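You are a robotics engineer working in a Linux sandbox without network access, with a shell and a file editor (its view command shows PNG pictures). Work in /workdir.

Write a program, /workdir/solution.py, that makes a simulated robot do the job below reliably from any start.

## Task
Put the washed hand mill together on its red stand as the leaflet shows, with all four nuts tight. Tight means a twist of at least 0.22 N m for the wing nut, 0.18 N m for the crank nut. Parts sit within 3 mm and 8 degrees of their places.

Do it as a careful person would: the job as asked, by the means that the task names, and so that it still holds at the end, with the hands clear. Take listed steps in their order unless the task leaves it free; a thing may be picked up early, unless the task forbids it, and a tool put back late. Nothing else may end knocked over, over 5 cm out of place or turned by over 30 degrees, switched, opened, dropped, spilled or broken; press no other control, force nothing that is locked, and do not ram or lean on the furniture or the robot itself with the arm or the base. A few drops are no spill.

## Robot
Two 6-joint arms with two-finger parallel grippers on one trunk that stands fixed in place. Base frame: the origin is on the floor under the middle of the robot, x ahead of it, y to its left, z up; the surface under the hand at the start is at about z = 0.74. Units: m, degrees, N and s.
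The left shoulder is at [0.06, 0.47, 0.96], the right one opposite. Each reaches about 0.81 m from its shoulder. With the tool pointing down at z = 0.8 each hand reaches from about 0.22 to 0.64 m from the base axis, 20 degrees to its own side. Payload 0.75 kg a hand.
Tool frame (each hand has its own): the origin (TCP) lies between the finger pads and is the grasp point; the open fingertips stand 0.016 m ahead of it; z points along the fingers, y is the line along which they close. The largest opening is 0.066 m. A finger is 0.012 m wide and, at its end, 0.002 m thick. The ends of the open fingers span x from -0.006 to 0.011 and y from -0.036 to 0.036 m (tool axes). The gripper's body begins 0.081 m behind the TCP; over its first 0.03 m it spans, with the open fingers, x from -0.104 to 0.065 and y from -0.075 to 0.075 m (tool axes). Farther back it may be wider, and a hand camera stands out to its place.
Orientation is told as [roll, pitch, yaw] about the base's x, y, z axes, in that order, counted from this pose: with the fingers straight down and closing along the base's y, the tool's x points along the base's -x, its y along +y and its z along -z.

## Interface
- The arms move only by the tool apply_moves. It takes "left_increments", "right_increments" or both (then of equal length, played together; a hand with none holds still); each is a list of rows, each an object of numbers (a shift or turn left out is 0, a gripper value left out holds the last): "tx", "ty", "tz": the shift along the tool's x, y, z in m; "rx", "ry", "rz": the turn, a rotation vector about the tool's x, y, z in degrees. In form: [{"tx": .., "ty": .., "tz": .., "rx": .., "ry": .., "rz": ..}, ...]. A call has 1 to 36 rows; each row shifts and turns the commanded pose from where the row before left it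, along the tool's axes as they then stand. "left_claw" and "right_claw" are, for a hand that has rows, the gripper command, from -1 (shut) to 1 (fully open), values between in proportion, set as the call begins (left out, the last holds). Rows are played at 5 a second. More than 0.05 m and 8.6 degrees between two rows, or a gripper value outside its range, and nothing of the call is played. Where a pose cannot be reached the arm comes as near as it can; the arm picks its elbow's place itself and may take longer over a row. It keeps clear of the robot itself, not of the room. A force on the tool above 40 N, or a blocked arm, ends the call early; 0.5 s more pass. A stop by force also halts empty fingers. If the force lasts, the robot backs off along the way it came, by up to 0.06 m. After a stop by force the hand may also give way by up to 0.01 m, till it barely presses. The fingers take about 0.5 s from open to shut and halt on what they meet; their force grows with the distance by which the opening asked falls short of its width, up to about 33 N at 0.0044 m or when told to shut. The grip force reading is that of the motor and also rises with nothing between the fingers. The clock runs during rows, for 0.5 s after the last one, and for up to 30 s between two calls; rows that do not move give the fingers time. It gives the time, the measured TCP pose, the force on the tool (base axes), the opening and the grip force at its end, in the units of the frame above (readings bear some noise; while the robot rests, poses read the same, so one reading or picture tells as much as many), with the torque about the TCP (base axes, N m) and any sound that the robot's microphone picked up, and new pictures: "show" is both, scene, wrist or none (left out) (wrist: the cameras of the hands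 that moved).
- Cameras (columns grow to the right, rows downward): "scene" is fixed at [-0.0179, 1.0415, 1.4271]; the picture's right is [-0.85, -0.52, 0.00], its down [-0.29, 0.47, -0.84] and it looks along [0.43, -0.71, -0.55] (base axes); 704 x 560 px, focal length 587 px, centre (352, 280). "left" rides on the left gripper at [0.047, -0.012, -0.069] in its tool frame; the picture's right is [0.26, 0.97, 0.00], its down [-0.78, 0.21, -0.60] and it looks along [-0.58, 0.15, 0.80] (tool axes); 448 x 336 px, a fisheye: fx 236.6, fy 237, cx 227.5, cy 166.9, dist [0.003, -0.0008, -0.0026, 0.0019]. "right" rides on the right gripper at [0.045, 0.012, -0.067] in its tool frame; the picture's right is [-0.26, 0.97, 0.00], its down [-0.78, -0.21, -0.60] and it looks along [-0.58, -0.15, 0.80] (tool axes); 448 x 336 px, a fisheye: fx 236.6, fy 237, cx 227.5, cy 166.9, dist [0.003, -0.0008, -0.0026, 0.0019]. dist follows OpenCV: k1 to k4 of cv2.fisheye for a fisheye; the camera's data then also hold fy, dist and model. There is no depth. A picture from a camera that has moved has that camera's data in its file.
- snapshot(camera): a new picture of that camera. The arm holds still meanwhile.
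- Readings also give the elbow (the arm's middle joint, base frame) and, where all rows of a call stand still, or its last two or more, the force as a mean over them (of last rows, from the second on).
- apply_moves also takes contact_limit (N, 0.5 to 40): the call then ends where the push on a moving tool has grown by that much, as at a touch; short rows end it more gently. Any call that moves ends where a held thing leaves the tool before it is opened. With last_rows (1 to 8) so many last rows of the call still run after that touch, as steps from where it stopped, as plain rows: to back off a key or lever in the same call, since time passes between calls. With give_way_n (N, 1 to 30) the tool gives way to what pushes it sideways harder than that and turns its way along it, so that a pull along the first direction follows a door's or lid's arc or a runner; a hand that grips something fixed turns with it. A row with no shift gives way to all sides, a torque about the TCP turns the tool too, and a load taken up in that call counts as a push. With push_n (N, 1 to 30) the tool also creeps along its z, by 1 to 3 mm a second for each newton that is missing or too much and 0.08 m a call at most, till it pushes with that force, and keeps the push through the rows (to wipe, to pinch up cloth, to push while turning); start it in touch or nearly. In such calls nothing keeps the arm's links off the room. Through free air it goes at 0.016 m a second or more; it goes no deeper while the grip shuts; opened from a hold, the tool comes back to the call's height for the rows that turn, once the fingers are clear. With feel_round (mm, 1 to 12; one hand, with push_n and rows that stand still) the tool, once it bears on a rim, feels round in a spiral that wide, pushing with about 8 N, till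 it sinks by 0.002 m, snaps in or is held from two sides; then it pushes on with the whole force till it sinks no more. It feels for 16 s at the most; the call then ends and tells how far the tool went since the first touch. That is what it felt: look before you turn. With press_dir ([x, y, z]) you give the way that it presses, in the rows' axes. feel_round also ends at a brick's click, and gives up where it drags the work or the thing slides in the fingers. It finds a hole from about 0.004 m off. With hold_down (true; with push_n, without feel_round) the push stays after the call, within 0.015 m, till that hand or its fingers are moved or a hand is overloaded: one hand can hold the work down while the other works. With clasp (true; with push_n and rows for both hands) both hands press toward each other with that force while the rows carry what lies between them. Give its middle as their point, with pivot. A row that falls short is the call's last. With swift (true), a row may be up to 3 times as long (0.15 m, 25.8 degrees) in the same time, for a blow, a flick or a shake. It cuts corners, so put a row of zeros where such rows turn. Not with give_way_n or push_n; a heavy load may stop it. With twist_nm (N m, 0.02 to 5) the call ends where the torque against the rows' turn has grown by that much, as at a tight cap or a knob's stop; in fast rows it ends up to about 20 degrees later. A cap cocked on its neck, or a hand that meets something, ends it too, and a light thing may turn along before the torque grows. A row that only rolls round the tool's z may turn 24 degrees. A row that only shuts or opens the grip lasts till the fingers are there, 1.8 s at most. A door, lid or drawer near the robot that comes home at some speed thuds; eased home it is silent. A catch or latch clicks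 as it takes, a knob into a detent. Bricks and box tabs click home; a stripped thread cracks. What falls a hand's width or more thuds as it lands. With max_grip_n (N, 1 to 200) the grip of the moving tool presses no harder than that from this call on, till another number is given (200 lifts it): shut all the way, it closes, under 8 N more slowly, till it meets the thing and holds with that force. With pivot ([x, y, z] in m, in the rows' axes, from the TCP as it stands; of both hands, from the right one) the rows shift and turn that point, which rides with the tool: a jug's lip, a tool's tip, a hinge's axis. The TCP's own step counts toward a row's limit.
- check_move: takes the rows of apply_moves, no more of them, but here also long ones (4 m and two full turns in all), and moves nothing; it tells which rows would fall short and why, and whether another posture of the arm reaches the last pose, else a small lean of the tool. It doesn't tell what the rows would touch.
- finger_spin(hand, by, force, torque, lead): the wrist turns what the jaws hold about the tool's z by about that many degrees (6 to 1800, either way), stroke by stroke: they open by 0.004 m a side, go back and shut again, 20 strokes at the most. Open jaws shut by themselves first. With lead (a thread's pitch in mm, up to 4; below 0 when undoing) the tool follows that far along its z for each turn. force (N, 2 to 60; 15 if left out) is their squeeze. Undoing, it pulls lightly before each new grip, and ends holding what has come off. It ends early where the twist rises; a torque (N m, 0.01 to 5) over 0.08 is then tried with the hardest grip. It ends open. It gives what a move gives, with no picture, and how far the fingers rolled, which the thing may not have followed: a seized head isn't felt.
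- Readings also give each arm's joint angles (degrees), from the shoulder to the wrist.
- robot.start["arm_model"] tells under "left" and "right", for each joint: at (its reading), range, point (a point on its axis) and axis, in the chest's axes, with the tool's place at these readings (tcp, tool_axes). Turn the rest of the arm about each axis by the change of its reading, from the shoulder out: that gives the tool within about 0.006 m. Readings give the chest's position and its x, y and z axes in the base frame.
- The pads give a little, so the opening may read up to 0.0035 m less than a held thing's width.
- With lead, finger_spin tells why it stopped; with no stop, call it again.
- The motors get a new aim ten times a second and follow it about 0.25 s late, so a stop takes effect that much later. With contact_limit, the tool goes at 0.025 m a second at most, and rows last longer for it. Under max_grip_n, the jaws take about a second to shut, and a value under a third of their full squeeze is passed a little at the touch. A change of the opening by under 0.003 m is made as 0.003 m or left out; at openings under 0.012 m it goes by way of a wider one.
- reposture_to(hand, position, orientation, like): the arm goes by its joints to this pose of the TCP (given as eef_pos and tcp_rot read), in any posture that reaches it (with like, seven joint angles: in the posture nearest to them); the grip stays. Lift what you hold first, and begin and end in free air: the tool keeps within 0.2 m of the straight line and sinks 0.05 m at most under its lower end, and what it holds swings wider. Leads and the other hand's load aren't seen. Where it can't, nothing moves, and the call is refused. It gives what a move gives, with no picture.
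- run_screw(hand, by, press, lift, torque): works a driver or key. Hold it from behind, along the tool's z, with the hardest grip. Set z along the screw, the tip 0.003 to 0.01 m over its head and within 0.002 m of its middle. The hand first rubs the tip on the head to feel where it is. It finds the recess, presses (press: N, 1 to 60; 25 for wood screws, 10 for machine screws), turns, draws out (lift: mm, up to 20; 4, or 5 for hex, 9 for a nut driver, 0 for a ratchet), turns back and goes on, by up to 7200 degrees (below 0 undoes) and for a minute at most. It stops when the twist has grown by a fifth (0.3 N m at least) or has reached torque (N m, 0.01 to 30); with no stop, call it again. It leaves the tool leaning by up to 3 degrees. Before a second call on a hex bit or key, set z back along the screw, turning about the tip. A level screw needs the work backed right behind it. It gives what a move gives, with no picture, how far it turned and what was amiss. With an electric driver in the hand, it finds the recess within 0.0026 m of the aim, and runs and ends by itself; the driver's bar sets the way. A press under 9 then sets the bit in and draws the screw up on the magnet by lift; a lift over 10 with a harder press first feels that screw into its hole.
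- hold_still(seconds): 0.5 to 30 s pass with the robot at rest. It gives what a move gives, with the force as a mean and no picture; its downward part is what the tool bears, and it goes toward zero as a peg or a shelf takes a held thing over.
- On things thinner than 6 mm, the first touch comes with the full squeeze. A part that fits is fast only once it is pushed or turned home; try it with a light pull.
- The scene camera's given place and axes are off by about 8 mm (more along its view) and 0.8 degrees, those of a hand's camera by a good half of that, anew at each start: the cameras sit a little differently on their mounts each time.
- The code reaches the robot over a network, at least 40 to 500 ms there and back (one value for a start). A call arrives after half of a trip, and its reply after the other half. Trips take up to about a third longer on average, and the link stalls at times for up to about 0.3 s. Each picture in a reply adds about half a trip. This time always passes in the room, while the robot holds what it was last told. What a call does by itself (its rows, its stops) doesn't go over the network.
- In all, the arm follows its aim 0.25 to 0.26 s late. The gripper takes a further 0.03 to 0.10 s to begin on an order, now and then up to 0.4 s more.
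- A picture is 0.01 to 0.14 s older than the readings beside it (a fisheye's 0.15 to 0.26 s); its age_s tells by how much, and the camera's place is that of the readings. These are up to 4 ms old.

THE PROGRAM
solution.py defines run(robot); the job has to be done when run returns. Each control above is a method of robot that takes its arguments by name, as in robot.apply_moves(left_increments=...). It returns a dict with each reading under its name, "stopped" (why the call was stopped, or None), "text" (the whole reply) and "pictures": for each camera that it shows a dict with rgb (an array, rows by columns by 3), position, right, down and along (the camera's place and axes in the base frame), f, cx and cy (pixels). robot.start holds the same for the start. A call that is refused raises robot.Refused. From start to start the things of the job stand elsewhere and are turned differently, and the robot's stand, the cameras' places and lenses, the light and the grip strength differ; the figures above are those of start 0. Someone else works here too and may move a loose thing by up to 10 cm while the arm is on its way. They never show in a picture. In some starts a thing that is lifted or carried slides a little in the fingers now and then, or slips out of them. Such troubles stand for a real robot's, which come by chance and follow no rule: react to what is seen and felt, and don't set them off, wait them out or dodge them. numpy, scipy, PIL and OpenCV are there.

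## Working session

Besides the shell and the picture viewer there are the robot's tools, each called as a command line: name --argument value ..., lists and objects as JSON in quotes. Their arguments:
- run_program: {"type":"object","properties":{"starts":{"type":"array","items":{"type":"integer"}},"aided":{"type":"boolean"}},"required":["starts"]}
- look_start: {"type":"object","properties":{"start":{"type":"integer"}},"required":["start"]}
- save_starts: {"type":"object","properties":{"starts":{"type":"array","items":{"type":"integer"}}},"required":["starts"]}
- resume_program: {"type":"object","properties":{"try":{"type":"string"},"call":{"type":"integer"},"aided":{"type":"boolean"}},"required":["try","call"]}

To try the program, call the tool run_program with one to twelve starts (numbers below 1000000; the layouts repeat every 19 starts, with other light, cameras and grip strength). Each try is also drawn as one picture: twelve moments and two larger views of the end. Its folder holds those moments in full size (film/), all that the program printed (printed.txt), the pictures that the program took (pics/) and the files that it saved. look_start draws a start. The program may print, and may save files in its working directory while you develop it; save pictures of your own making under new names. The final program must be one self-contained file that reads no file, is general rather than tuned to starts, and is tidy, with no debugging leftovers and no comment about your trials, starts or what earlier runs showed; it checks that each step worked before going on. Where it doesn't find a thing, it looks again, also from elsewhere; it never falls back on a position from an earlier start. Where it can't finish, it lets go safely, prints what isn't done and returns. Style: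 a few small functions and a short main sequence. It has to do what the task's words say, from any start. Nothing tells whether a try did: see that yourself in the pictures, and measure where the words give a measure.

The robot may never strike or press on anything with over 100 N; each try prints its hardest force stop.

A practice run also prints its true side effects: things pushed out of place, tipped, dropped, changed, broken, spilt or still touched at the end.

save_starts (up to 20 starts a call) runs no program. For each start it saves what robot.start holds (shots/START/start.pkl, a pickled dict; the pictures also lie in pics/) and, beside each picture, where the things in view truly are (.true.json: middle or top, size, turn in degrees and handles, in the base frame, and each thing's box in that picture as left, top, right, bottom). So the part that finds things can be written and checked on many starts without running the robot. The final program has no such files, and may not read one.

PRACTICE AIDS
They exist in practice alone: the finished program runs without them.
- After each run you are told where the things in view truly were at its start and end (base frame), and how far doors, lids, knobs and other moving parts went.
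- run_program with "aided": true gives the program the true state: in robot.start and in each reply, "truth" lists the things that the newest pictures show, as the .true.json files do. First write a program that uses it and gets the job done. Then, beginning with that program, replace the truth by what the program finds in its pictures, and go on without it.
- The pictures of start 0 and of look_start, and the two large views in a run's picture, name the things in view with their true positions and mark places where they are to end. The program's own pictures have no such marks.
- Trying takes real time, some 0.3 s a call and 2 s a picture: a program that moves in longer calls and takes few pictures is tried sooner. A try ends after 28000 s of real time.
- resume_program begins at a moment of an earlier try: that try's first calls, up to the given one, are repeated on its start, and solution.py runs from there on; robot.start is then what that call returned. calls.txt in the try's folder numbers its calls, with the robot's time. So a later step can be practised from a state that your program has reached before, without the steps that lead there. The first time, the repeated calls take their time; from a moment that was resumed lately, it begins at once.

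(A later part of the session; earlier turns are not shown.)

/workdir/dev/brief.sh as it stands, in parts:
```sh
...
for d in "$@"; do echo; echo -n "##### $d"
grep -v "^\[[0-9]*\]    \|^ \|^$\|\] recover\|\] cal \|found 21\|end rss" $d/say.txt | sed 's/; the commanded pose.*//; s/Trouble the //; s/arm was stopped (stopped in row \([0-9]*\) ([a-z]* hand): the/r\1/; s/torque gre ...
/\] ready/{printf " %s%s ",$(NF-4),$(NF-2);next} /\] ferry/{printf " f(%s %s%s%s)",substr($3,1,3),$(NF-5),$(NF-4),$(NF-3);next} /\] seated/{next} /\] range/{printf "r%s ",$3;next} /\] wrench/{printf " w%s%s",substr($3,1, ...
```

run_program --starts '[133,136,139,142,144,150,137,138,140,147,148,151]' --aided true

```text
start 133: the program ran to its end; ended at 1724 s after 631 calls; force stops 0; side effects: pm runner on the floor; pm crank on the floor; pm sweeper was dropped, not set down; pm crank was dropped, not set down; pm runner was dropped, not set down; picture: runs/023_start133/film.png
truly, at the start (base frame, m): flanged bush middle [0.313, -0.075, 0.754], turned -81.0 degrees; mill shaft middle [0.59, 0.077, 0.825], turned -90.0 degrees; meal sweeper middle [0.415, -0.16, 0.751], turned 9.0 degrees; round grinding plate middle [0.388, 0.375, 0.749], turned 65.0 degrees; feed auger middle [0.398, 0.078, 0.76], turned -66.0 degrees; guard ring middle [0.409, 0.538, 0.76], turned 42.0 degrees; three-eared grinding plate middle [0.588, 0.525, 0.749], turned 0.0 degrees; brass spacer middle [0.509, 0.406, 0.753], turned -47.0 degrees; rubber buffer middle [0.574, -0.127, 0.744], turned -158.0 degrees; brass spacer middle [0.393, -0.083, 0.753], turned -90.0 degrees; rubber buffer middle [0.53, -0.007, 0.744], turned -175.0 degrees; brass spacer middle [0.38, -0.243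, 0.753], turned -43.0 degrees; rubber buffer middle [0.374, 0.008, 0.744], turned 26.0 degrees; mill hopper middle [0.645, 0.721, 0.775], turned -168.0 degrees; mill crank middle [0.681, -0.118, 0.77], turned -20.0 degrees; wing nut middle [0.525, 0.084, 0.749], turned -155.0 degrees
truly, at the end (base frame, m):

start 136: the program ran to its end; ended at 2310 s after 998 calls; force stops 0; side effects: none; picture: runs/023_start136/film.png
truly, at the start (base frame, m): flanged bush middle [0.286, -0.011, 0.754], turned 162.0 degrees; mill shaft middle [0.54, 0.177, 0.825], turned -90.0 degrees; meal sweeper middle [0.597, 0.252, 0.751], turned -175.0 degrees; round grinding plate middle [0.348, 0.624, 0.749], turned 66.0 degrees; feed auger middle [0.6, 0.375, 0.76], turned 155.0 degrees; guard ring middle [0.387, 0.816, 0.76], turned 146.0 degrees; three-eared grinding plate middle [0.539, 0.627, 0.749], turned -16.0 degrees; brass spacer middle [0.288, 0.164, 0.753], turned 20.0 degrees; rubber buffer middle [0.49, 0.028, 0.744], turned -73.0 degrees; brass spacer middle [0.354, -0.029, 0.753], turned 120.0 degrees; rubber buffer middle [0.306, 0.029, 0.744], turned -72.0 degrees; brass spacer middle [0.471, 0.21, 0.753], turned -161.0 degrees; rubber buffer middle [0.609, -0.072, 0.744], turned -106.0 degrees; mill hopper middle [0.549, 0.823, 0.775], turned -178.0 degrees; mill crank middle [0.511, -0.1, 0.77], turned -163.0 degrees; wing nut middle [0.291, 0.428, 0.749], turned 115.0 degrees
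truly, at the end (base frame, m): flanged bush middle [0.461, 0.709, 0.754], turned 25.0 degrees; mill shaft middle [0.54, 0.177, 0.825], turned -90.0 degrees; meal sweeper middle [0.599, 0.273, 0.751], turned -168.0 degrees; round grinding plate middle [0.348, 0.624, 0.749], turned 66.0 degrees; feed auger middle [0.6, 0.375, 0.76], turned 155.0 degrees; guard ring middle [0.387, 0.816, 0.76], turned 146.0 degrees; three-eared grinding plate middle [0.522, 0.571, 0.749], turned -15.0 degrees; brass spacer middle [0.288, 0.164, 0.753], turned 20.0 degrees; rubber buffer middle [0.49, 0.028, 0.744], turned -73.0 degrees; brass spacer middle [0.354, -0.029, 0.753], turned 120.0 degrees; rubber buffer middle [0.306, 0.029, 0.744], turned -72.0 degrees; brass spacer middle [0.471, 0.21, 0.753], turned -161.0 degrees; rubber buffer middle [0.609, -0.072, 0.744], turned -106.0 degrees; mill hopper middle [0.549, 0.823, 0.775], turned -178.0 degrees; mill crank middle [0.511, -0.1, 0.77], turned -163.0 degrees; wing nut middle [0.291, 0.428, 0.749], turned 115.0 degrees
Starting over, as the bush cannot be taken as it lies.
Starting over, as the bush cannot be taken as it lies.
Starting over, as the bush cannot be taken as it lies.
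Starting over, as the bush cannot be taken as it lies.
Starting over, as the bush cannot be taken as it lies.
Starting over, as the bush cannot be taken as it lies.
Starting over, as the bush cannot be taken as it lies.
Starting over, as the left arm was stopped (stopped in row 3 (left hand): the held thing left the tool; the commanded pose is now the measured one).
Starting over, as the bush cannot be taken as it lies.
Starting over, as the bush cannot be taken as it lies.
Starting over, as the bush could not be put in its place.

start 139: the program ran to its end; ended at 1401 s after 441 calls; force stops 1, the hardest at 40 N; side effects: none; picture: runs/023_start139/film.png
truly, at the start (base frame, m): flanged bush middle [0.416, -0.079, 0.754], turned -40.0 degrees; mill shaft middle [0.59, 0.027, 0.825], turned -90.0 degrees; meal sweeper middle [0.448, 0.039, 0.751], turned 16.0 degrees; round grinding plate middle [0.378, 0.374, 0.749], turned -133.0 degrees; feed auger middle [0.308, 0.209, 0.76], turned -29.0 degrees; guard ring middle [0.391, 0.564, 0.76], turned 106.0 degrees; three-eared grinding plate middle [0.56, 0.445, 0.749], turned -90.0 degrees; brass spacer middle [0.639, 0.054, 0.753], turned 27.0 degrees; rubber buffer middle [0.353, -0.121, 0.744], turned -120.0 degrees; brass spacer middle [0.674, 0.108, 0.753], turned 27.0 degrees; rubber buffer middle [0.437, -0.141, 0.744], turned 29.0 degrees; brass spacer middle [0.531, -0.008, 0.753], turned 55.0 degrees; rubber buffer middle [0.622, -0.103, 0.744], turned 3.0 degrees; mill hopper middle [0.596, 0.612, 0.775], turned 165.0 degrees; mill crank middle [0.552, -0.187, 0.77], turned 156.0 degrees; wing nut middle [0.596, 0.123, 0.749], turned 127.0 degrees
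truly, at the end (base frame, m): 
Starting over, as the left arm was stopped (stopped in row 26 (left hand): the force on the tool passed its limit at 40 N (the readings are from after the stop); the commanded pose is now the measured one).

start 142: the program ran to its end; ended at 1057 s after 360 calls; force stops 0; side effects: none; picture: runs/023_start142/film.png
truly, at the start (base frame, m): flanged bush middle [0.329, -0.406, 0.754], turned -171.0 degrees; mill shaft middle [0.54, -0.223, 0.825], turned -90.0 degrees; meal sweeper middle [0.587, -0.078, 0.751], turned -122.0 degrees; round grinding plate middle [0.304, 0.036, 0.749], turned 61.0 degrees; feed auger middle [0.402, -0.299, 0.76], turned 30.0 degrees; guard ring middle [0.37, 0.436, 0.76], turned -156.0 degrees; three-eared grinding plate middle [0.562, 0.219, 0.749], turned -160.0 degrees; brass spacer middle [0.478, -0.28, 0.753], turned 28.0 degrees; rubber buffer middle [0.389, -0.225, 0.744], turned 89.0 degrees; brass spacer middle [0.379, -0.378, 0.753], turned 37.0 degrees; rubber buffer middle [0.272, -0.405, 0.744], turned 158.0 degrees; brass spacer middle [0.349, -0.55, 0.753], turned 11.0 degrees; rubber buffer middle [0.636, -0.232, 0.744], turned 158.0 degrees; mill hopper middle [0.551, 0.447, 0.775], turned -127.0 degrees; mill crank middle [0.477, -0.415, 0.77], turned 154.0 degrees; wing nut middle [0.412, 0.07, 0.749], turned 74.0 degrees
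truly, at the end (base frame, m): flanged bush middle [0.362, -0.295, 0.754], turned -168.0 degrees; mill shaft middle [0.624, -0.192, 0.751], turned -153.0 degrees; meal sweeper middle [0.612, -0.11, 0.751], turned -106.0 degrees; round grinding plate middle [0.444, -0.019, 0.799], turned 46.0 degrees; feed auger middle [0.52, -0.322, 0.758], turned -179.0 degrees; guard ring middle [0.448, 0.448, 0.76], turned 153.0 degrees; three-eared grinding plate middle [0.536, 0.07, 0.754], turned 179.0 degrees; brass spacer middle [0.478, -0.28, 0.753], turned 28.0 degrees; rubber buffer middle [0.426, -0.175, 0.744], turned 89.0 degrees; brass spacer middle [0.449, -0.27, 0.753], turned -128.0 degrees; rubber buffer middle [0.272, -0.405, 0.744], turned 158.0 degrees; brass spacer middle [0.349, -0.55, 0.753], turned 11.0 degrees; rubber buffer middle [0.655, -0.228, 0.744], turned 164.0 degrees; mill hopper middle [0.56, 0.353, 0.775], turned -127.0 degrees; mill crank middle [0.511, -0.383, 0.755], turned -168.0 degrees; wing nut middle [0.412, 0.07, 0.749], turned 74.0 degrees
Starting over, as the hopper is not where it was.
Starting over, as the fingers have missed the wing nut.

start 144: the program ran to its end; ended at 2474 s after 938 calls; force stops 0; side effects: none; picture: runs/023_start144/film.png
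truly, at the start (base frame, m): flanged bush middle [0.602, -0.092, 0.754], turned 106.0 degrees; mill shaft middle [0.54, 0.077, 0.825], turned -90.0 degrees; meal sweeper middle [0.289, 0.254, 0.751], turned 7.0 degrees; round grinding plate middle [0.43, 0.416, 0.749], turned -81.0 degrees; feed auger middle [0.294, -0.062, 0.76], turned 151.0 degrees; guard ring middle [0.365, 0.603, 0.76], turned -74.0 degrees; three-eared grinding plate middle [0.585, 0.562, 0.749], turned 0.0 degrees; brass spacer middle [0.287, 0.08, 0.753], turned -127.0 degrees; rubber buffer middle [0.58, 0.148, 0.744], turned -32.0 degrees; brass spacer middle [0.648, 0.115, 0.753], turned 69.0 degrees; rubber buffer middle [0.331, 0.023, 0.744], turned 10.0 degrees; brass spacer middle [0.329, 0.155, 0.753], turned -13.0 degrees; rubber buffer middle [0.359, -0.062, 0.744], turned 150.0 degrees; mill hopper middle [0.52, 0.727, 0.775], turned 171.0 degrees; mill crank middle [0.494, -0.104, 0.77], turned 21.0 degrees; wing nut middle [0.277, 0.152, 0.749], turned -58.0 degrees
truly, at the end (base frame, m): 
Starting over, as the left arm was stopped (stopped in row 10 (left hand): the held thing left the tool; the commanded pose is now the measured one).
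Starting over, as the bush cannot be taken as it lies.
Starting over, as the bush cannot be taken as it lies.
Starting over, as the left arm was stopped (stopped in row 10 (left hand): the held thing left the tool; the commanded pose is now the measured one).
Starting over, as the left arm was stopped (stopped in row 15 (left hand): the held thing left the tool; the commanded pose is now the measured one).
Starting over, as the bush cannot be taken as it lies.
Starting over, as the left arm was stopped (stopped in row 13 (left hand): the held thing left the tool; the commanded pose is now the measured one).
Starting over, as the bush cannot be taken as it lies.
Starting over, as the left arm was stopped (stopped in row 6 (left hand): the held thing left the tool; the commanded pose is now the measured one).
Starting over, as the bush cannot be taken as it lies.
Starting over, as the bush could not be put in its place.

start 150: the program ran to its end; ended at 2843 s after 1017 calls; force stops 0; side effects: pm bush is still touched; picture: runs/023_start150/film.png
truly, at the start (base frame, m): flanged bush middle [0.298, -0.086, 0.754], turned -123.0 degrees; mill shaft middle [0.59, 0.027, 0.825], turned -90.0 degrees; meal sweeper middle [0.52, 0.012, 0.751], turned -92.0 degrees; round grinding plate middle [0.375, 0.404, 0.749], turned -107.0 degrees; feed auger middle [0.656, 0.169, 0.76], turned -48.0 degrees; guard ring middle [0.402, 0.614, 0.76], turned -125.0 degrees; three-eared grinding plate middle [0.601, 0.425, 0.749], turned -171.0 degrees; brass spacer middle [0.327, 0.122, 0.753], turned -60.0 degrees; rubber buffer middle [0.348, -0.184, 0.744], turned -54.0 degrees; brass spacer middle [0.411, 0.31, 0.753], turned 6.0 degrees; rubber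 buffer middle [0.385, -0.096, 0.744], turned 135.0 degrees; brass spacer middle [0.371, 0.143, 0.753], turned -179.0 degrees; rubber buffer middle [0.381, -0.028, 0.744], turned -133.0 degrees; mill hopper middle [0.608, 0.622, 0.775], turned -177.0 degrees; mill crank middle [0.701, -0.178, 0.77], turned 0.0 degrees; wing nut middle [0.637, 0.258, 0.749], turned -36.0 degrees
truly, at the end (base frame, m): flanged bush middle [0.485, 0.385, 0.783], turned -175.0 degrees; mill shaft middle [0.59, 0.027, 0.825], turned -90.0 degrees; meal sweeper middle [0.521, 0.012, 0.751], turned -92.0 degrees; round grinding plate middle [0.375, 0.404, 0.749], turned -107.0 degrees; feed auger middle [0.656, 0.169, 0.76], turned -48.0 degrees; guard ring middle [0.402, 0.614, 0.76], turned -125.0 degrees; three-eared grinding plate middle [0.601, 0.425, 0.749], turned -171.0 degrees; brass spacer middle [0.327, 0.122, 0.753], turned -60.0 degrees; rubber buffer middle [0.348, -0.184, 0.744], turned -54.0 degrees; brass spacer middle [0.411, 0.31, 0.753], turned 6.0 degrees; rubber buffer middle [0.385, -0.096, 0.744], turned 135.0 degrees; brass spacer middle [0.37, 0.143, 0.753], turned -178.0 degrees; rubber buffer middle [0.381, -0.028, 0.744], turned -133.0 degrees; mill hopper middle [0.608, 0.622, 0.775], turned -177.0 degrees; mill crank middle [0.701, -0.178, 0.77], turned 0.0 degrees; wing nut middle [0.637, 0.258, 0.749], turned -36.0 degrees
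Starting over, as the bush cannot be taken as it lies.
Starting over, as the bush cannot be taken as it lies.
Starting over, as the bush cannot be taken as it lies.
Starting over, as the bush cannot be taken as it lies.
Starting over, as the bush cannot be taken as it lies.
Starting over, as the bush cannot be taken as it lies.
Starting over, as the bush cannot be taken as it lies.
Starting over, as the bush cannot be taken as it lies.
Starting over, as the bush cannot be taken as it lies.
Starting over, as the bush cannot be taken as it lies.
FAILED RuntimeError: watchdog

start 137: the program ran to its end; ended at 2596 s after 1060 calls; force stops 0; side effects: none; picture: runs/023_start137/film.png
truly, at the start (base frame, m): flanged bush middle [0.604, -0.242, 0.754], turned -138.0 degrees; mill shaft middle [0.54, -0.023, 0.825], turned -90.0 degrees; meal sweeper middle [0.407, -0.009, 0.751], turned -147.0 degrees; round grinding plate middle [0.624, 0.203, 0.749], turned 4.0 degrees; feed auger middle [0.344, -0.184, 0.76], turned -74.0 degrees; guard ring middle [0.328, 0.573, 0.76], turned 76.0 degrees; three-eared grinding plate middle [0.489, 0.358, 0.749], turned -1.0 degrees; brass spacer middle [0.323, -0.118, 0.753], turned -90.0 degrees; rubber buffer middle [0.418, -0.262, 0.744], turned 12.0 degrees; brass spacer middle [0.304, -0.318, 0.753], turned -21.0 degrees; rubber buffer middle [0.621, -0.278, 0.744], turned 23.0 degrees; brass spacer middle [0.324, 0.136, 0.753], turned 97.0 degrees; rubber buffer middle [0.621, -0.079, 0.744], turned -96.0 degrees; mill hopper middle [0.62, 0.54, 0.775], turned 121.0 degrees; mill crank middle [0.486, -0.157, 0.77], turned 147.0 degrees; wing nut middle [0.459, 0.473, 0.749], turned 143.0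 degrees
truly, at the end (base frame, m): mill shaft middle [0.45, 0.159, 0.855], turned -28.0 degrees; round grinding plate middle [0.45, 0.159, 0.825], turned 153.0 degrees; feed auger middle [0.45, 0.159, 0.854], turned 92.0 degrees; guard ring middle [0.453, 0.16, 0.804], turned -90.0 degrees; three-eared grinding plate middle [0.441, 0.178, 0.835], turned 30.0 degrees; brass spacer middle [0.409, 0.231, 0.813], turned -29.0 degrees; rubber buffer middle [0.532, 0.16, 0.837], turned 61.0 degrees; brass spacer middle [0.532, 0.16, 0.813], turned 78.0 degrees; rubber buffer middle [0.409, 0.23, 0.837], turned 78.0 degrees; rubber buffer middle [0.409, 0.089, 0.837], turned -63.0 degrees; mill hopper middle [0.45, 0.16, 0.868], turned 64.0 degrees; mill crank middle [0.449, 0.115, 0.942], turned -91.0 degrees; wing nut middle [0.409, 0.231, 0.853], turned -41.0 degrees; wing nut middle [0.409, 0.089, 0.853], turned -54.0 degrees; wing nut middle [0.532, 0.16, 0.853], turned -26.0 degrees; crank nut middle [0.45, 0.159, 0.935], turned -147.0 degrees
Starting over, as the bush is not where it was.
Starting over, as the left arm was stopped (stopped in row 7 (left hand): the arm was blocked; the commanded pose is now the measured one).
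The mill is put together and its four nuts are tight.

start 138: the program ran to its end; ended at 2817 s after 1005 calls; force stops 0; side effects: none; picture: runs/023_start138/film.png
truly, at the start (base frame, m): flanged bush middle [0.53, 0.203, 0.762], turned -114.0 degrees; mill shaft middle [0.54, -0.023, 0.825], turned -90.0 degrees; meal sweeper middle [0.43, 0.015, 0.751], turned -144.0 degrees; round grinding plate middle [0.395, 0.412, 0.749], turned 89.0 degrees; feed auger middle [0.72, -0.252, 0.76], turned -70.0 degrees; guard ring middle [0.365, 0.554, 0.76], turned 17.0 degrees; three-eared grinding plate middle [0.59, 0.368, 0.749], turned -127.0 degrees; brass spacer middle [0.55, -0.223, 0.753], turned 42.0 degrees; rubber buffer middle [0.304, 0.016, 0.744], turned -43.0 degrees; brass spacer middle [0.334, -0.036, 0.753], turned -61.0 degrees; rubber buffer middle [0.433, -0.12, 0.744], turned 34.0 degrees; brass spacer middle [0.475, -0.158, 0.753], turned -112.0 degrees; rubber buffer middle [0.365, -0.159, 0.744], turned 70.0 degrees; mill hopper middle [0.587, 0.611, 0.775], turned 28.0 degrees; mill crank middle [0.464, -0.279, 0.77], turned 87.0 degrees; wing nut middle [0.296, 0.186, 0.749], turned -169.0 degrees
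truly, at the end (base frame, m): mill shaft middle [0.45, 0.16, 0.855], turned 32.0 degrees; meal sweeper middle [0.456, 0.15, 0.804], turned 32.0 degrees; round grinding plate middle [0.45, 0.16, 0.825], turned -143.0 degrees; feed auger middle [0.45, 0.16, 0.854], turned -143.0 degrees; guard ring middle [0.454, 0.16, 0.804], turned -87.0 degrees; three-eared grinding plate middle [0.44, 0.143, 0.835], turned 150.0 degrees; brass spacer middle [0.409, 0.088, 0.813], turned 51.0 degrees; rubber buffer middle [0.408, 0.09, 0.837], turned -44.0 degrees; brass spacer middle [0.409, 0.232, 0.813], turned -87.0 degrees; rubber buffer middle [0.409, 0.231, 0.837], turned 86.0 degrees; brass spacer middle [0.532, 0.16, 0.813], turned -120.0 degrees; rubber buffer middle [0.532, 0.161, 0.837], turned 65.0 degrees; mill hopper middle [0.451, 0.161, 0.868], turned -28.0 degrees; mill crank middle [0.451, 0.116, 0.942], turned -89.0 degrees; wing nut middle [0.409, 0.089, 0.853], turned -55.0 degrees; wing nut middle [0.409, 0.231, 0.853], turned -31.0 degrees
Starting over, as the fingers have missed the spacer.
The mill is put together and its four nuts are tight.

start 140: the program ran to its end; ended at 2562 s after 975 calls; force stops 0; side effects: none; picture: runs/023_start140/film.png
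truly, at the start (base frame, m): flanged bush middle [0.412, -0.122, 0.763], turned 177.0 degrees; mill shaft middle [0.54, 0.177, 0.825], turned -90.0 degrees; meal sweeper middle [0.462, 0.006, 0.751], turned 147.0 degrees; round grinding plate middle [0.336, 0.522, 0.749], turned 72.0 degrees; feed auger middle [0.666, 0.271, 0.76], turned -177.0 degrees; guard ring middle [0.359, 0.815, 0.76], turned 163.0 degrees; three-eared grinding plate middle [0.591, 0.557, 0.749], turned 63.0 degrees; brass spacer middle [0.364, 0.231, 0.753], turned 14.0 degrees; rubber buffer middle [0.309, -0.019, 0.744], turned -73.0 degrees; brass spacer middle [0.337, 0.274, 0.753], turned 74.0 degrees; rubber buffer middle [0.284, -0.095, 0.744], turned -84.0 degrees; brass spacer middle [0.494, 0.176, 0.753], turned -168.0 degrees; rubber buffer middle [0.408, -0.123, 0.744], turned -60.0 degrees; mill hopper middle [0.575, 0.781, 0.775], turned -144.0 degrees; mill crank middle [0.608, -0.029, 0.77], turned -61.0 degrees; wing nut middle [0.326, 0.711, 0.749], turned 1.0 degrees
truly, at the end (base frame, m): mill shaft middle [0.45, 0.359, 0.855], turned -26.0 degrees; meal sweeper middle [0.438, 0.359, 0.804], turned -89.0 degrees; round grinding plate middle [0.45, 0.359, 0.825], turned -145.0 degrees; feed auger middle [0.449, 0.359, 0.854], turned -146.0 degrees; guard ring middle [0.452, 0.36, 0.804], turned -89.0 degrees; three-eared grinding plate middle [0.439, 0.378, 0.835], turned 30.0 degrees; brass spacer middle [0.531, 0.36, 0.813], turned 14.0 degrees; rubber buffer middle [0.408, 0.431, 0.837], turned -12.0 degrees; brass spacer middle [0.409, 0.43, 0.813], turned -150.0 degrees; rubber buffer middle [0.531, 0.36, 0.837], turned -110.0 degrees; brass spacer middle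 [0.409, 0.288, 0.813], turned -127.0 degrees; rubber buffer middle [0.408, 0.289, 0.837], turned 16.0 degrees; mill hopper middle [0.45, 0.36, 0.868], turned 158.0 degrees; mill crank middle [0.449, 0.315, 0.942], turned -91.0 degrees; wing nut middle [0.409, 0.431, 0.853], turned -12.0 degrees; wing nut middle [0.409, 0.289, 0.853], turned -36.0 degrees
Starting over, as the crank nut is not where it was.
The mill is put together and its four nuts are tight.

start 147: the program ran to its end; ended at 2474 s after 976 calls; force stops 1, the hardest at 51 N; side effects: none; picture: runs/023_start147/film.png
truly, at the start (base frame, m): flanged bush middle [0.612, -0.146, 0.754], turned -160.0 degrees; mill shaft middle [0.54, -0.023, 0.825], turned -90.0 degrees; meal sweeper middle [0.626, 0.095, 0.751], turned 10.0 degrees; round grinding plate middle [0.335, 0.346, 0.749], turned -51.0 degrees; feed auger middle [0.283, -0.092, 0.76], turned 27.0 degrees; guard ring middle [0.357, 0.538, 0.76], turned 169.0 degrees; three-eared grinding plate middle [0.586, 0.345, 0.749], turned 107.0 degrees; brass spacer middle [0.618, -0.016, 0.753], turned -177.0 degrees; rubber buffer middle [0.402, -0.069, 0.744], turned -71.0 degrees; brass spacer middle [0.352, -0.146, 0.753], turned -149.0 degrees; rubber buffer middle [0.275, 0.033, 0.744], turned -1.0 degrees; brass spacer middle [0.345, -0.032, 0.753], turned -55.0 degrees; rubber buffer middle [0.61, -0.213, 0.744], turned -136.0 degrees; mill hopper middle [0.56, 0.662, 0.775], turned -132.0 degrees; mill crank middle [0.471, -0.006, 0.77], turned 65.0 degrees; wing nut middle [0.275, 0.122, 0.749], turned -6.0 degrees
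truly, at the end (base frame, m): mill shaft middle [0.45, 0.16, 0.855], turned 31.0 degrees; meal sweeper middle [0.456, 0.17, 0.804], turned 151.0 degrees; round grinding plate middle [0.45, 0.16, 0.825], turned -148.0 degrees; feed auger middle [0.45, 0.16, 0.854], turned -89.0 degrees; guard ring middle [0.453, 0.16, 0.804], turned -92.0 degrees; three-eared grinding plate middle [0.44, 0.178, 0.835], turned 30.0 degrees; brass spacer middle [0.533, 0.16, 0.813], turned -30.0 degrees; rubber buffer middle [0.532, 0.161, 0.837], turned -117.0 degrees; brass spacer middle [0.409, 0.088, 0.813], turned -95.0 degrees; rubber buffer middle [0.408, 0.231, 0.837], turned 40.0 degrees; brass spacer middle [0.409, 0.231, 0.813], turned -17.0 degrees; rubber buffer middle [0.409, 0.088, 0.837], turned -93.0 degrees; mill hopper middle [0.451, 0.16, 0.868], turned 138.0 degrees; mill crank middle [0.45, 0.116, 0.942], turned -89.0 degrees; wing nut middle [0.532, 0.16, 0.853], turned -37.0 degrees; wing nut middle [0.409, 0.231, 0.853], turned 135.0 degrees
Starting over, as the left arm was stopped (stopped in row 1 (left hand): the force on the tool passed its limit at 51 N (the readings are from after the stop); the commanded pose is now the measured one).
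The mill is put together and its four nuts are tight.

start 148: the program ran to its end; ended at 2459 s after 949 calls; force stops 0; side effects: none; picture: runs/023_start148/film.png
truly, at the start (base frame, m): flanged bush middle [0.353, -0.024, 0.754], turned 90.0 degrees; mill shaft middle [0.59, 0.027, 0.825], turned -90.0 degrees; meal sweeper middle [0.449, 0.042, 0.751], turned 16.0 degrees; round grinding plate middle [0.365, 0.509, 0.749], turned 113.0 degrees; feed auger middle [0.351, -0.165, 0.76], turned 172.0 degrees; guard ring middle [0.506, 0.675, 0.76], turned 174.0 degrees; three-eared grinding plate middle [0.617, 0.465, 0.749], turned -6.0 degrees; brass spacer middle [0.481, -0.123, 0.753], turned -9.0 degrees; rubber buffer middle [0.524, -0.101, 0.744], turned 122.0 degrees; brass spacer middle [0.705, 0.184, 0.753], turned 155.0 degrees; rubber buffer middle [0.492, -0.315, 0.744], turned -127.0 degrees; brass spacer middle [0.355, 0.254, 0.753], turned 31.0 degrees; rubber buffer middle [0.397, -0.035, 0.744], turned -93.0 degrees; mill hopper middle [0.698, 0.65, 0.775], turned 132.0 degrees; mill crank middle [0.708, -0.117, 0.77], turned 105.0 degrees; wing nut middle [0.479, 0.409, 0.749], turned -143.0 degrees
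truly, at the end (base frame, m): mill shaft middle [0.5, 0.21, 0.855], turned 36.0 degrees; round grinding plate middle [0.5, 0.21, 0.825], turned -19.0 degrees; feed auger middle [0.5, 0.211, 0.854], turned -24.0 degrees; guard ring middle [0.503, 0.21, 0.804], turned -89.0 degrees; three-eared grinding plate middle [0.521, 0.209, 0.835], turned -90.0 degrees; brass spacer middle [0.583, 0.21, 0.813], turned 18.0 degrees; rubber buffer middle [0.459, 0.281, 0.837], turned 170.0 degrees; rubber buffer middle [0.459, 0.138, 0.837], turned -55.0 degrees; brass spacer middle [0.459, 0.28, 0.813], turned 34.0 degrees; rubber buffer middle [0.582, 0.209, 0.837], turned -63.0 degrees; mill hopper middle [0.501, 0.21, 0.868], turned 136.0 degrees; mill crank middle [0.501, 0.166, 0.942], turned -89.0 degrees; wing nut middle [0.459, 0.281, 0.853], turned -35.0 degrees; wing nut middle [0.582, 0.21, 0.853], turned 154.0 degrees; wing nut middle [0.459, 0.139, 0.853], turned -43.0 degrees; crank nut middle [0.5, 0.21, 0.935], turned -70.0 degrees
The mill is put together and its four nuts are tight.

start 151: the program ran to its end; ended at 2541 s after 854 calls; force stops 0; side effects: none; picture: runs/023_start151/film.png
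truly, at the start (base frame, m): flanged bush middle [0.558, 0.168, 0.754], turned -118.0 degrees; mill shaft middle [0.54, 0.077, 0.825], turned -90.0 degrees; meal sweeper middle [0.416, 0.08, 0.751], turned 79.0 degrees; round grinding plate middle [0.295, 0.283, 0.749], turned -39.0 degrees; feed auger middle [0.461, -0.235, 0.76], turned 90.0 degrees; guard ring middle [0.397, 0.702, 0.76], turned 26.0 degrees; three-eared grinding plate middle [0.455, 0.471, 0.749], turned 19.0 degrees; brass spacer middle [0.352, -0.107, 0.753], turned -138.0 degrees; rubber buffer middle [0.636, 0.203, 0.744], turned -86.0 degrees; brass spacer middle [0.27, -0.081, 0.753], turned -117.0 degrees; rubber buffer middle [0.585, -0.182, 0.744], turned 100.0 degrees; brass spacer middle [0.366, -0.212, 0.753], turned 72.0 degrees; rubber buffer middle [0.452, -0.285, 0.744], turned -165.0 degrees; mill hopper middle [0.574, 0.755, 0.775], turned 169.0 degrees; mill crank middle [0.483, -0.114, 0.77], turned 61.0 degrees; wing nut middle [0.302, 0.475, 0.749], turned -42.0 degrees
truly, at the end (base frame, m): mill shaft middle [0.45, 0.26, 0.855], turned -92.0 degrees; round grinding plate middle [0.451, 0.259, 0.825], turned 26.0 degrees; feed auger middle [0.45, 0.26, 0.854], turned 146.0 degrees; guard ring middle [0.452, 0.261, 0.804], turned -88.0 degrees; three-eared grinding plate middle [0.441, 0.278, 0.835], turned 30.0 degrees; brass spacer middle [0.409, 0.189, 0.813], turned -63.0 degrees; rubber buffer middle [0.41, 0.331, 0.837], turned -102.0 degrees; brass spacer middle [0.532, 0.26, 0.813], turned 179.0 degrees; rubber buffer middle [0.409, 0.19, 0.837], turned 130.0 degrees; brass spacer middle [0.409, 0.331, 0.813], turned 117.0 degrees; rubber buffer middle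 [0.533, 0.26, 0.837], turned -65.0 degrees; mill hopper middle [0.451, 0.26, 0.868], turned 111.0 degrees; mill crank middle [0.411, 0.285, 0.938], turned 148.0 degrees; wing nut middle [0.532, 0.26, 0.853], turned 150.0 degrees; wing nut middle [0.409, 0.189, 0.853], turned 133.0 degrees; wing nut middle [0.409, 0.331, 0.853], turned -28.0 degrees
Starting over, as the crank nut cannot be taken as it lies.
Starting over, as the crank nut cannot be taken as it lies.
Starting over, as the crank nut cannot be taken as it lies.
Starting over, as the crank nut cannot be taken as it lies.
Starting over, as the crank nut cannot be taken as it lies.
Starting over, as the crank nut cannot be taken as it lies.
Starting over, as the crank nut cannot be taken as it lies.
Starting over, as the crank nut cannot be taken as it lies.
Starting over, as the crank nut cannot be taken as it lies.
Stopped, as the crank nut could not be put in its place. Not in place: crank nut
```

```bash
cd /workdir; for s in 133 136 139 142 144 150; do echo "## $s"; grep "\] \(fell\|LOST\|MISSING\|ferry\)\|Error\|!!" runs/023_start$s/say.txt | sed 's/; the commanded.*//; s/\.[0-9]\([] ]\)/\1/g; s/Trouble the //; s/arm was stopped (stopped in//' | awk '/cannot be taken/{c++; if(c>1) next} !/cannot be taken/{c=0} {print}' | cut -c1-100; done
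```

```text
## 133
[67] fell bush from [427 42 97] to [430 37 14] tilt 0 sup 0.66
[94] fell bush from [496 229 178] to [357 267 14] tilt 74 sup 0.65
[97] ferry sweeper (415,-146,12 l0) R1 g0 t0/0 -> (320,-70,13 l0)
[140] fell sweeper from [402 4 95] to [376 1 11] tilt 0 sup 0.63
[165] fell bush from [405 309 95] to [298 211 14] tilt 74 sup 0.65
[210] fell shaft from [581 134 151] to [581 131 82] tilt 0 sup 0.62
[240] fell shaft from [552 199 171] to [693 149 11] tilt 94 sup 0.48
ValueError: need at least one array to concatenate
[273] fell sweeper from [371 13 128] to [389 -21 11] tilt 0 sup 0.57
[295] LOST sweeper [485 168 159] None
[303] ferry wing nut (528,63,10 l90) L7 g2 t13/24 -> (500,650,9 l90)
[323] ferry wing nut (501,648,10 l90) L3 g1 t42/36 -> (340,170,9 l0)
[366] fell wing nut from [494 199 156] to [477 110 9] tilt 90 sup 0.55
[391] fell guard from [455 510 89] to [460 482 24] tilt 4 sup 0.73
[413] LOST auger [454 139 132] None
[434] LOST spacer [559 351 91] None
[459] LOST hopper [645 567 133] None
[462] ferry crank (699,-120,21 l0) R3 g0 t40/40 -> (340,130,22 l0)
[501] LOST crank [435 255 225] None
[527] LOST eared plate [584 485 124] None
[530] ferry crank nut (505,-98,9 l0) R0 g0 t8/8 -> (320,-70,10 l0)
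[569] LOST crank nut [374 -27 72] None
[571] ferry buffer (575,-123,4 l0) R0 g0 t16/16 -> (340,90,4 l0)
[607] LOST buffer [465 138 96] None
[629] LOST round plate [417 355 176] None
## 136
[42] ferry bush (285,-15,15 l74) R3 g0 t18/44 -> (360,150,18 l0)
[85] fell bush from [433 263 143] to [574 268 14] tilt 74 sup 0.66
[87] ferry bush (573,271,17 l74) L5 g0 t2/48 -> (460,710,18 l0)
[134] fell bush from [480 458 100] to [500 509 21] tilt 180 sup 0.69
[165] fell sweeper from [583 270 168] to [599 273 11] tilt 0 sup 0.68
[167] ferry bush (500,508,18 l179) L9 g1 t4/4 -> (460,710,10 l180)
[183] ferry bush (460,709,10 l179) L9 g1 t3/4 -> (600,470,10 l180)
[200] ferry bush (602,472,11 l179) L9 g1 t4/4 -> (460,710,10 l180)
[216] ferry bush (460,710,11 l179) L9 g1 t4/4 -> (360,510,10 l180)
[232] ferry bush (360,510,11 l179) L9 g1 t3/4 -> (460,710,10 l180)
[248] !! make_ready bush cannot be taken as it lies
[252] ferry bush (462,711,11 l180) L9 g1 t4/4 -> (360,510,10 l180)
[269] ferry bush (359,509,11 l179) L9 g1 t3/4 -> (460,710,10 l180)
[286] ferry bush (461,709,11 l180) L9 g1 t4/4 -> (360,510,10 l180)
[303] ferry bush (360,510,11 l179) L9 g1 t4/4 -> (460,710,10 l180)
[320] ferry bush (461,708,11 l179) L9 g1 t4/4 -> (360,510,10 l180)
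[335] !! make_ready bush cannot be taken as it lies
[339] ferry bush (361,510,11 l179) L9 g1 t3/4 -> (460,710,10 l180)
[358] ferry bush (462,709,12 l180) L9 g1 t4/4 -> (360,510,10 l180)
[376] ferry bush (361,508,11 l179) L9 g1 t3/4 -> (460,710,10 l180)
[394] ferry bush (461,710,11 l179) L9 g1 t3/4 -> (600,470,10 l180)
[411] ferry bush (599,470,11 l180) L9 g1 t4/4 -> (460,710,10 l180)
[425] !! make_ready bush cannot be taken as it lies
[429] ferry bush (460,710,11 l180) L9 g1 t4/4 -> (600,470,10 l180)
[446] ferry bush (601,470,11 l180) L9 g1 t4/4 -> (460,710,10 l180)
[465] ferry bush (459,709,11 l180) L9 g1 t4/4 -> (600,470,10 l180)
[482] ferry bush (600,471,11 l179) L9 g1 t4/4 -> (460,710,10 l180)
[499] ferry bush (462,708,11 l179) L9 g1 t3/4 -> (360,510,10 l180)
[515] !! make_ready bush cannot be taken as it lies
[519] ferry bush (360,509,11 l179) L9 g1 t3/4 -> (460,710,10 l180)
[535] ferry bush (460,709,11 l180) L9 g1 t4/4 -> (360,510,10 l180)
[553] ferry bush (360,509,10 l179) L9 g1 t3/4 -> (460,710,10 l180)
[570] ferry bush (461,710,11 l180) L9 g1 t4/4 -> (360,510,10 l180)
[588] ferry bush (361,509,10 l179) L9 g1 t3/4 -> (460,710,10 l180)
[602] !! make_ready bush cannot be taken as it lies
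[606] ferry bush (460,709,11 l180) L9 g1 t4/4 -> (360,510,10 l180)
[624] ferry bush (359,510,11 l180) L9 g1 t4/4 -> (460,710,10 l180)
[641] ferry bush (460,709,11 l180) L9 g1 t4/4 -> (360,510,10 l180)
[659] ferry bush (360,509,10 l179) L9 g1 t3/4 -> (460,710,10 l180)
[676] ferry bush (460,710,10 l180) L9 g1 t4/4 -> (360,510,10 l180)
[691] !! make_ready bush cannot be taken as it lies
[695] ferry bush (359,509,10 l179) L9 g1 t3/4 -> (460,710,10 l180)
[713] ferry bush (462,709,11 l180) L9 g1 t4/4 -> (360,510,10 l180)
[731] ferry bush (361,509,11 l179) L9 g1 t4/4 -> (460,710,10 l180)
[747] ferry bush (463,709,11 l180) L9 g1 t4/4 -> (360,510,10 l180)
[766] ferry bush (360,508,11 l179) L9 g1 t3/4 -> (460,710,10 l180)
[783] !! make_ready bush cannot be taken as it lies
[787] ferry bush (460,709,11 l179) L9 g1 t4/4 -> (360,510,10 l180)
[804] ferry bush (360,509,11 l180) L9 g1 t4/4 -> (460,710,10 l180)
[818] !! call left  row 3 (left hand): the held thing left the tool
[822] ferry bush (460,709,11 l180) L9 g1 t4/4 -> (360,510,10 l180)
[838] ferry bush (361,509,11 l179) L9 g1 t3/4 -> (460,710,10 l180)
[856] ferry bush (460,709,11 l179) L9 g1 t4/4 -> (360,510,10 l180)
[873] ferry bush (360,509,11 l179) L9 g1 t3/4 -> (460,710,10 l180)
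[891] ferry bush (461,710,11 l179) L9 g1 t4/4 -> (360,510,10 l180)
[906] !! make_ready bush cannot be taken as it lies
[910] ferry bush (360,510,11 l179) L9 g1 t3/4 -> (460,710,10 l180)
[926] ferry bush (462,710,11 l180) L9 g1 t4/4 -> (360,510,10 l180)
[943] ferry bush (360,509,10 l179) L9 g1 t4/4 -> (460,710,10 l180)
[960] ferry bush (461,709,11 l180) L9 g1 t4/4 -> (360,510,10 l180)
[978] ferry bush (361,509,10 l179) L9 g1 t3/4 -> (460,710,10 l180)
[992] !! make_ready bush cannot be taken as it lies
[994] !! install bush could not be put in its place
## 139
[68] LOST bush [462 -10 75] None
[92] LOST sweeper [498 161 202] None
[115] LOST shaft [579 77 160] None
[136] LOST hopper [613 545 99] None
[159] LOST eared plate [529 260 176] None
[162] ferry crank (540,-177,23 l0) R0 g0 t8/8 -> (360,30,22 l0)
[203] fell crank from [404 88 105] to [386 43 15] tilt 81 sup 0.62
[205] ferry spacer (644,56,12 l0) L5 g1 t44/44 -> (600,630,13 l0)
[245] fell spacer from [624 567 70] to [682 578 9] tilt 90 sup 0.71
[270] fell round plate from [411 353 140] to [399 352 9] tilt 0 sup 0.75
[295] fell guard from [522 430 101] to [509 413 20] tilt 0 sup 0.78
[298] ferry buffer (628,-101,4 l0) R2 g0 t32/32 -> (360,-30,4 l0)
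[341] fell buffer from [544 135 138] to [610 100 8] tilt 18 sup 0.69
[366] fell auger from [463 193 174] to [676 173 18] tilt 90 sup 0.54
[374] ferry wing nut (558,320,9 l90) L5 g1 t20/48 -> (380,590,9 l0)
[388] !! call left  row 26 (left hand): the force on the tool passed its limit at 40 N (the readings
[399] ferry crank nut (568,-101,10 l0) R0 g0 t16/16 -> (380,-30,10 l0)
[439] LOST crank nut [424 17 80] None
## 142
[61] LOST bush [381 -363 96] None
[83] LOST sweeper [555 -65 167] None
[109] LOST shaft [522 -159 156] None
[130] LOST auger [457 -210 101] None
[150] LOST crank nut [433 -431 99] None
[155] !! take hopper is not where it was
[181] LOST crank [480 -342 89] None
[205] LOST guard [419 426 126] None
[228] LOST eared plate [542 87 142] None
[249] LOST buffer [435 -178 57] None
[276] LOST round plate [439 -30 200] None
[284] ferry wing nut (471,-166,9 l89) R6 g2 t2/8 -> (300,-150,9 l90)
[302] ferry wing nut (300,-149,9 l91) R6 g2 t3/8 -> (300,-290,9 l90)
[319] ferry wing nut (300,-289,9 l89) R4 g1 t33/44 -> (500,-410,9 l0)
[329] !! take fingers have missed the wing nut
[358] fell spacer from [508 -226 94] to [449 -270 13] tilt 180 sup 0.78
## 144
[42] ferry bush (603,-94,18 l0) R1 g0 t24/24 -> (420,50,18 l0)
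[87] fell bush from [456 239 160] to [645 205 14] tilt 74 sup 0.61
[116] fell bush from [590 256 132] to [558 202 14] tilt 180 sup 0.60
[144] fell sweeper from [330 249 116] to [283 227 11] tilt 0 sup 0.66
[146] ferry bush (557,200,11 l180) L9 g1 t4/4 -> (420,70,10 l180)
[164] ferry bush (420,69,11 l179) L9 g1 t4/4 -> (600,410,10 l180)
[183] ferry bush (601,408,11 l179) L9 g1 t4/4 -> (420,70,10 l180)
[192] !! call left  row 10 (left hand): the held thing left the tool
[205] ferry bush (601,409,10 l179) L9 g1 t4/4 -> (420,70,10 l180)
[223] ferry bush (419,70,10 l179) L9 g1 t3/4 -> (620,410,10 l180)
[240] ferry bush (619,409,11 l179) L9 g1 t5/4 -> (420,70,10 l180)
[258] ferry bush (421,69,11 l179) L9 g1 t3/4 -> (600,410,10 l180)
[275] ferry bush (600,410,10 l179) L9 g1 t4/4 -> (420,70,10 l180)
[290] !! make_ready bush cannot be taken as it lies
[294] ferry bush (420,70,11 l179) L9 g1 t4/4 -> (600,410,10 l180)
[311] ferry bush (602,410,11 l179) L9 g1 t3/4 -> (420,70,10 l180)
[328] ferry bush (420,70,11 l179) L9 g1 t3/4 -> (600,410,10 l180)
[346] ferry bush (601,410,11 l179) L9 g1 t4/4 -> (420,70,10 l180)
[363] ferry bush (420,69,11 l179) L9 g1 t3/4 -> (600,410,10 l180)
[381] !! make_ready bush cannot be taken as it lies
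[385] ferry bush (601,409,11 l179) L9 g1 t4/4 -> (420,70,10 l180)
[403] ferry bush (420,69,11 l179) L9 g1 t3/4 -> (600,410,10 l180)
[421] ferry bush (601,409,11 l180) L9 g1 t4/4 -> (420,70,10 l180)
[440] ferry bush (421,68,11 l179) L9 g1 t3/4 -> (600,410,10 l180)
[456] ferry bush (602,409,11 l178) L9 g1 t4/4 -> (420,70,10 l180)
[462] !! call left  row 10 (left hand): the held thing left the tool
[474] ferry bush (601,409,11 l179) L9 g1 t4/4 -> (420,70,10 l180)
[491] ferry bush (419,70,10 l180) L9 g1 t4/4 -> (620,410,10 l180)
[501] !! call left  row 15 (left hand): the held thing left the tool
[512] ferry bush (485,126,10 l179) L9 g1 t3/4 -> (620,410,10 l180)
[530] ferry bush (619,407,11 l179) L9 g1 t4/4 -> (420,70,10 l180)
[549] ferry bush (419,69,11 l179) L9 g1 t3/4 -> (600,410,10 l180)
[567] ferry bush (600,409,10 l179) L9 g1 t4/4 -> (420,70,10 l180)
[586] ferry bush (420,70,11 l179) L9 g1 t3/4 -> (600,410,10 l180)
[601] !! make_ready bush cannot be taken as it lies
[605] ferry bush (602,408,11 l179) L9 g1 t4/4 -> (420,70,10 l180)
[622] ferry bush (421,70,10 l179) L9 g1 t4/4 -> (620,410,10 l180)
[640] ferry bush (621,408,11 l179) L9 g1 t5/4 -> (420,70,10 l180)
[657] ferry bush (419,69,11 l179) L9 g1 t3/4 -> (600,410,10 l180)
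[666] !! call left  row 13 (left hand): the held thing left the tool
[677] ferry bush (418,75,11 l179) L9 g1 t3/4 -> (600,410,10 l180)
[694] ferry bush (600,409,11 l179) L9 g1 t4/4 -> (420,70,10 l180)
[713] ferry bush (420,69,11 l179) L9 g1 t4/4 -> (600,410,10 l180)
[731] ferry bush (600,409,11 l179) L9 g1 t4/4 -> (420,70,10 l180)
[750] ferry bush (421,69,11 l179) L9 g1 t3/4 -> (600,410,10 l180)
[765] !! make_ready bush cannot be taken as it lies
[769] ferry bush (601,410,11 l179) L9 g1 t3/4 -> (420,70,10 l180)
[787] ferry bush (420,69,11 l179) L9 g1 t3/4 -> (600,410,10 l180)
[804] ferry bush (600,410,11 l179) L9 g1 t4/4 -> (420,70,10 l180)
[822] ferry bush (420,69,11 l179) L9 g1 t3/4 -> (600,410,10 l180)
[831] !! call left  row 6 (left hand): the held thing left the tool
[842] ferry bush (426,62,10 l180) L9 g1 t4/4 -> (620,410,10 l180)
[860] ferry bush (618,409,10 l179) L9 g1 t5/4 -> (420,70,10 l180)
[878] ferry bush (421,70,10 l179) L9 g1 t4/4 -> (620,410,10 l180)
[896] ferry bush (620,409,11 l178) L9 g1 t6/4 -> (420,70,10 l180)
[913] ferry bush (420,68,11 l179) L9 g1 t3/4 -> (600,410,10 l180)
[932] !! make_ready bush cannot be taken as it lies
[934] !! install bush could not be put in its place
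## 150
[73] fell bush from [420 34 127] to [439 -11 14] tilt 180 sup 0.70
[75] ferry bush (435,-7,10 l179) L9 g1 t12/12 -> (320,50,10 l180)
[96] ferry bush (320,51,11 l179) L9 g1 t4/4 -> (480,390,10 l180)
[114] ferry bush (481,390,11 l179) L9 g1 t3/4 -> (320,50,10 l180)
[131] ferry bush (322,49,12 l179) L9 g1 t3/4 -> (480,390,10 l180)
[148] ferry bush (480,389,11 l180) L9 g1 t4/4 -> (320,50,10 l180)
[164] !! make_ready bush cannot be taken as it lies
[191] fell sweeper from [530 14 108] to [521 12 11] tilt 0 sup 0.60
[193] ferry bush (321,50,11 l179) L9 g1 t4/4 -> (480,390,10 l180)
[209] ferry bush (480,390,11 l179) L9 g1 t3/4 -> (320,50,10 l180)
[226] ferry bush (321,50,11 l179) L9 g1 t3/4 -> (480,390,10 l180)
[242] ferry bush (481,390,11 l179) L9 g1 t3/4 -> (320,50,10 l180)
[259] ferry bush (322,49,11 l178) L9 g1 t3/4 -> (480,390,10 l180)
[274] !! make_ready bush cannot be taken as it lies
[278] ferry bush (480,390,11 l180) L9 g1 t4/4 -> (320,50,10 l180)
[295] ferry bush (320,50,11 l179) L9 g1 t3/4 -> (480,390,10 l180)
[312] ferry bush (478,390,11 l179) L9 g1 t4/4 -> (320,50,10 l180)
[330] ferry bush (319,52,11 l179) L9 g1 t3/4 -> (480,390,10 l180)
[348] ferry bush (478,391,11 l179) L9 g1 t3/4 -> (320,50,10 l180)
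[363] !! make_ready bush cannot be taken as it lies
[367] ferry bush (319,49,11 l179) L9 g1 t3/4 -> (480,390,10 l180)
[384] ferry bush (480,390,11 l179) L9 g1 t4/4 -> (320,50,10 l180)
[401] ferry bush (321,51,11 l178) L9 g1 t3/4 -> (480,390,10 l180)
[418] ferry bush (481,390,12 l179) L9 g1 t4/4 -> (320,50,10 l180)
[435] ferry bush (321,50,11 l178) L9 g1 t3/4 -> (480,390,10 l180)
[450] !! make_ready bush cannot be taken as it lies
[454] ferry bush (482,389,11 l179) L9 g1 t3/4 -> (320,50,10 l180)
[471] ferry bush (322,48,11 l178) L9 g1 t3/4 -> (480,390,10 l180)
[487] ferry bush (480,390,11 l179) L9 g1 t3/4 -> (320,50,10 l180)
[504] ferry bush (323,48,11 l179) L9 g1 t3/4 -> (480,390,10 l180)
[519] ferry bush (481,390,12 l179) L9 g1 t3/4 -> (320,50,10 l180)
[534] !! make_ready bush cannot be taken as it lies
[538] ferry bush (321,51,12 l179) L9 g1 t3/4 -> (480,390,10 l180)
[555] ferry bush (480,390,11 l179) L9 g1 t4/4 -> (320,50,10 l180)
[572] ferry bush (322,50,12 l179) L9 g1 t3/4 -> (480,390,10 l180)
[589] ferry bush (480,390,11 l179) L9 g1 t3/4 -> (320,50,10 l180)
[606] ferry bush (321,50,11 l179) L9 g1 t3/4 -> (480,390,10 l180)
[621] !! make_ready bush cannot be taken as it lies
[625] ferry bush (480,390,11 l179) L9 g1 t3/4 -> (320,50,10 l180)
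[642] ferry bush (322,50,11 l179) L9 g1 t3/4 -> (480,390,10 l180)
[659] ferry bush (481,391,11 l179) L9 g1 t3/4 -> (320,50,10 l180)
[676] ferry bush (320,50,11 l178) L9 g1 t2/4 -> (480,390,10 l180)
[693] ferry bush (481,390,11 l179) L9 g1 t3/4 -> (320,50,10 l180)
[708] !! make_ready bush cannot be taken as it lies
[712] ferry bush (320,49,11 l179) L9 g1 t3/4 -> (480,390,10 l180)
[729] ferry bush (481,389,11 l179) L9 g1 t3/4 -> (320,50,10 l180)
[749] ferry bush (320,50,12 l179) L9 g1 t3/4 -> (480,390,10 l180)
[765] ferry bush (481,390,11 l179) L9 g1 t3/4 -> (320,50,10 l180)
[783] ferry bush (322,49,11 l178) L9 g1 t3/4 -> (480,390,10 l180)
[797] !! make_ready bush cannot be taken as it lies
[801] ferry bush (479,391,11 l179) L9 g1 t4/4 -> (320,50,10 l180)
[818] ferry bush (321,50,12 l179) L9 g1 t4/4 -> (480,390,10 l180)
[835] ferry bush (480,390,11 l179) L9 g1 t3/4 -> (320,50,10 l180)
[852] ferry bush (321,49,11 l179) L9 g1 t3/4 -> (480,390,10 l180)
[870] ferry bush (480,390,11 l179) L9 g1 t3/4 -> (320,50,10 l180)
[885] !! make_ready bush cannot be taken as it lies
[889] ferry bush (320,48,11 l178) L9 g1 t3/4 -> (480,390,10 l180)
[905] ferry bush (480,391,11 l179) L9 g1 t3/4 -> (320,50,10 l180)
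[924] ferry bush (321,51,11 l179) L9 g1 t3/4 -> (480,390,10 l180)
[940] ferry bush (480,390,11 l179) L9 g1 t4/4 -> (320,50,10 l180)
[956] ferry bush (321,50,11 l179) L9 g1 t3/4 -> (480,390,10 l180)
[971] !! make_ready bush cannot be taken as it lies
[975] ferry bush (479,391,11 l179) L9 g1 t4/4 -> (320,50,10 l180)
[992] ferry bush (320,50,11 l179) L9 g1 t3/4 -> (480,390,10 l180)
[1009] ferry bush (479,390,11 l179) L9 g1 t3/4 -> (320,50,10 l180)
RuntimeError: watchdog
[1016] PRINT FAILED RuntimeError: watchdog
```

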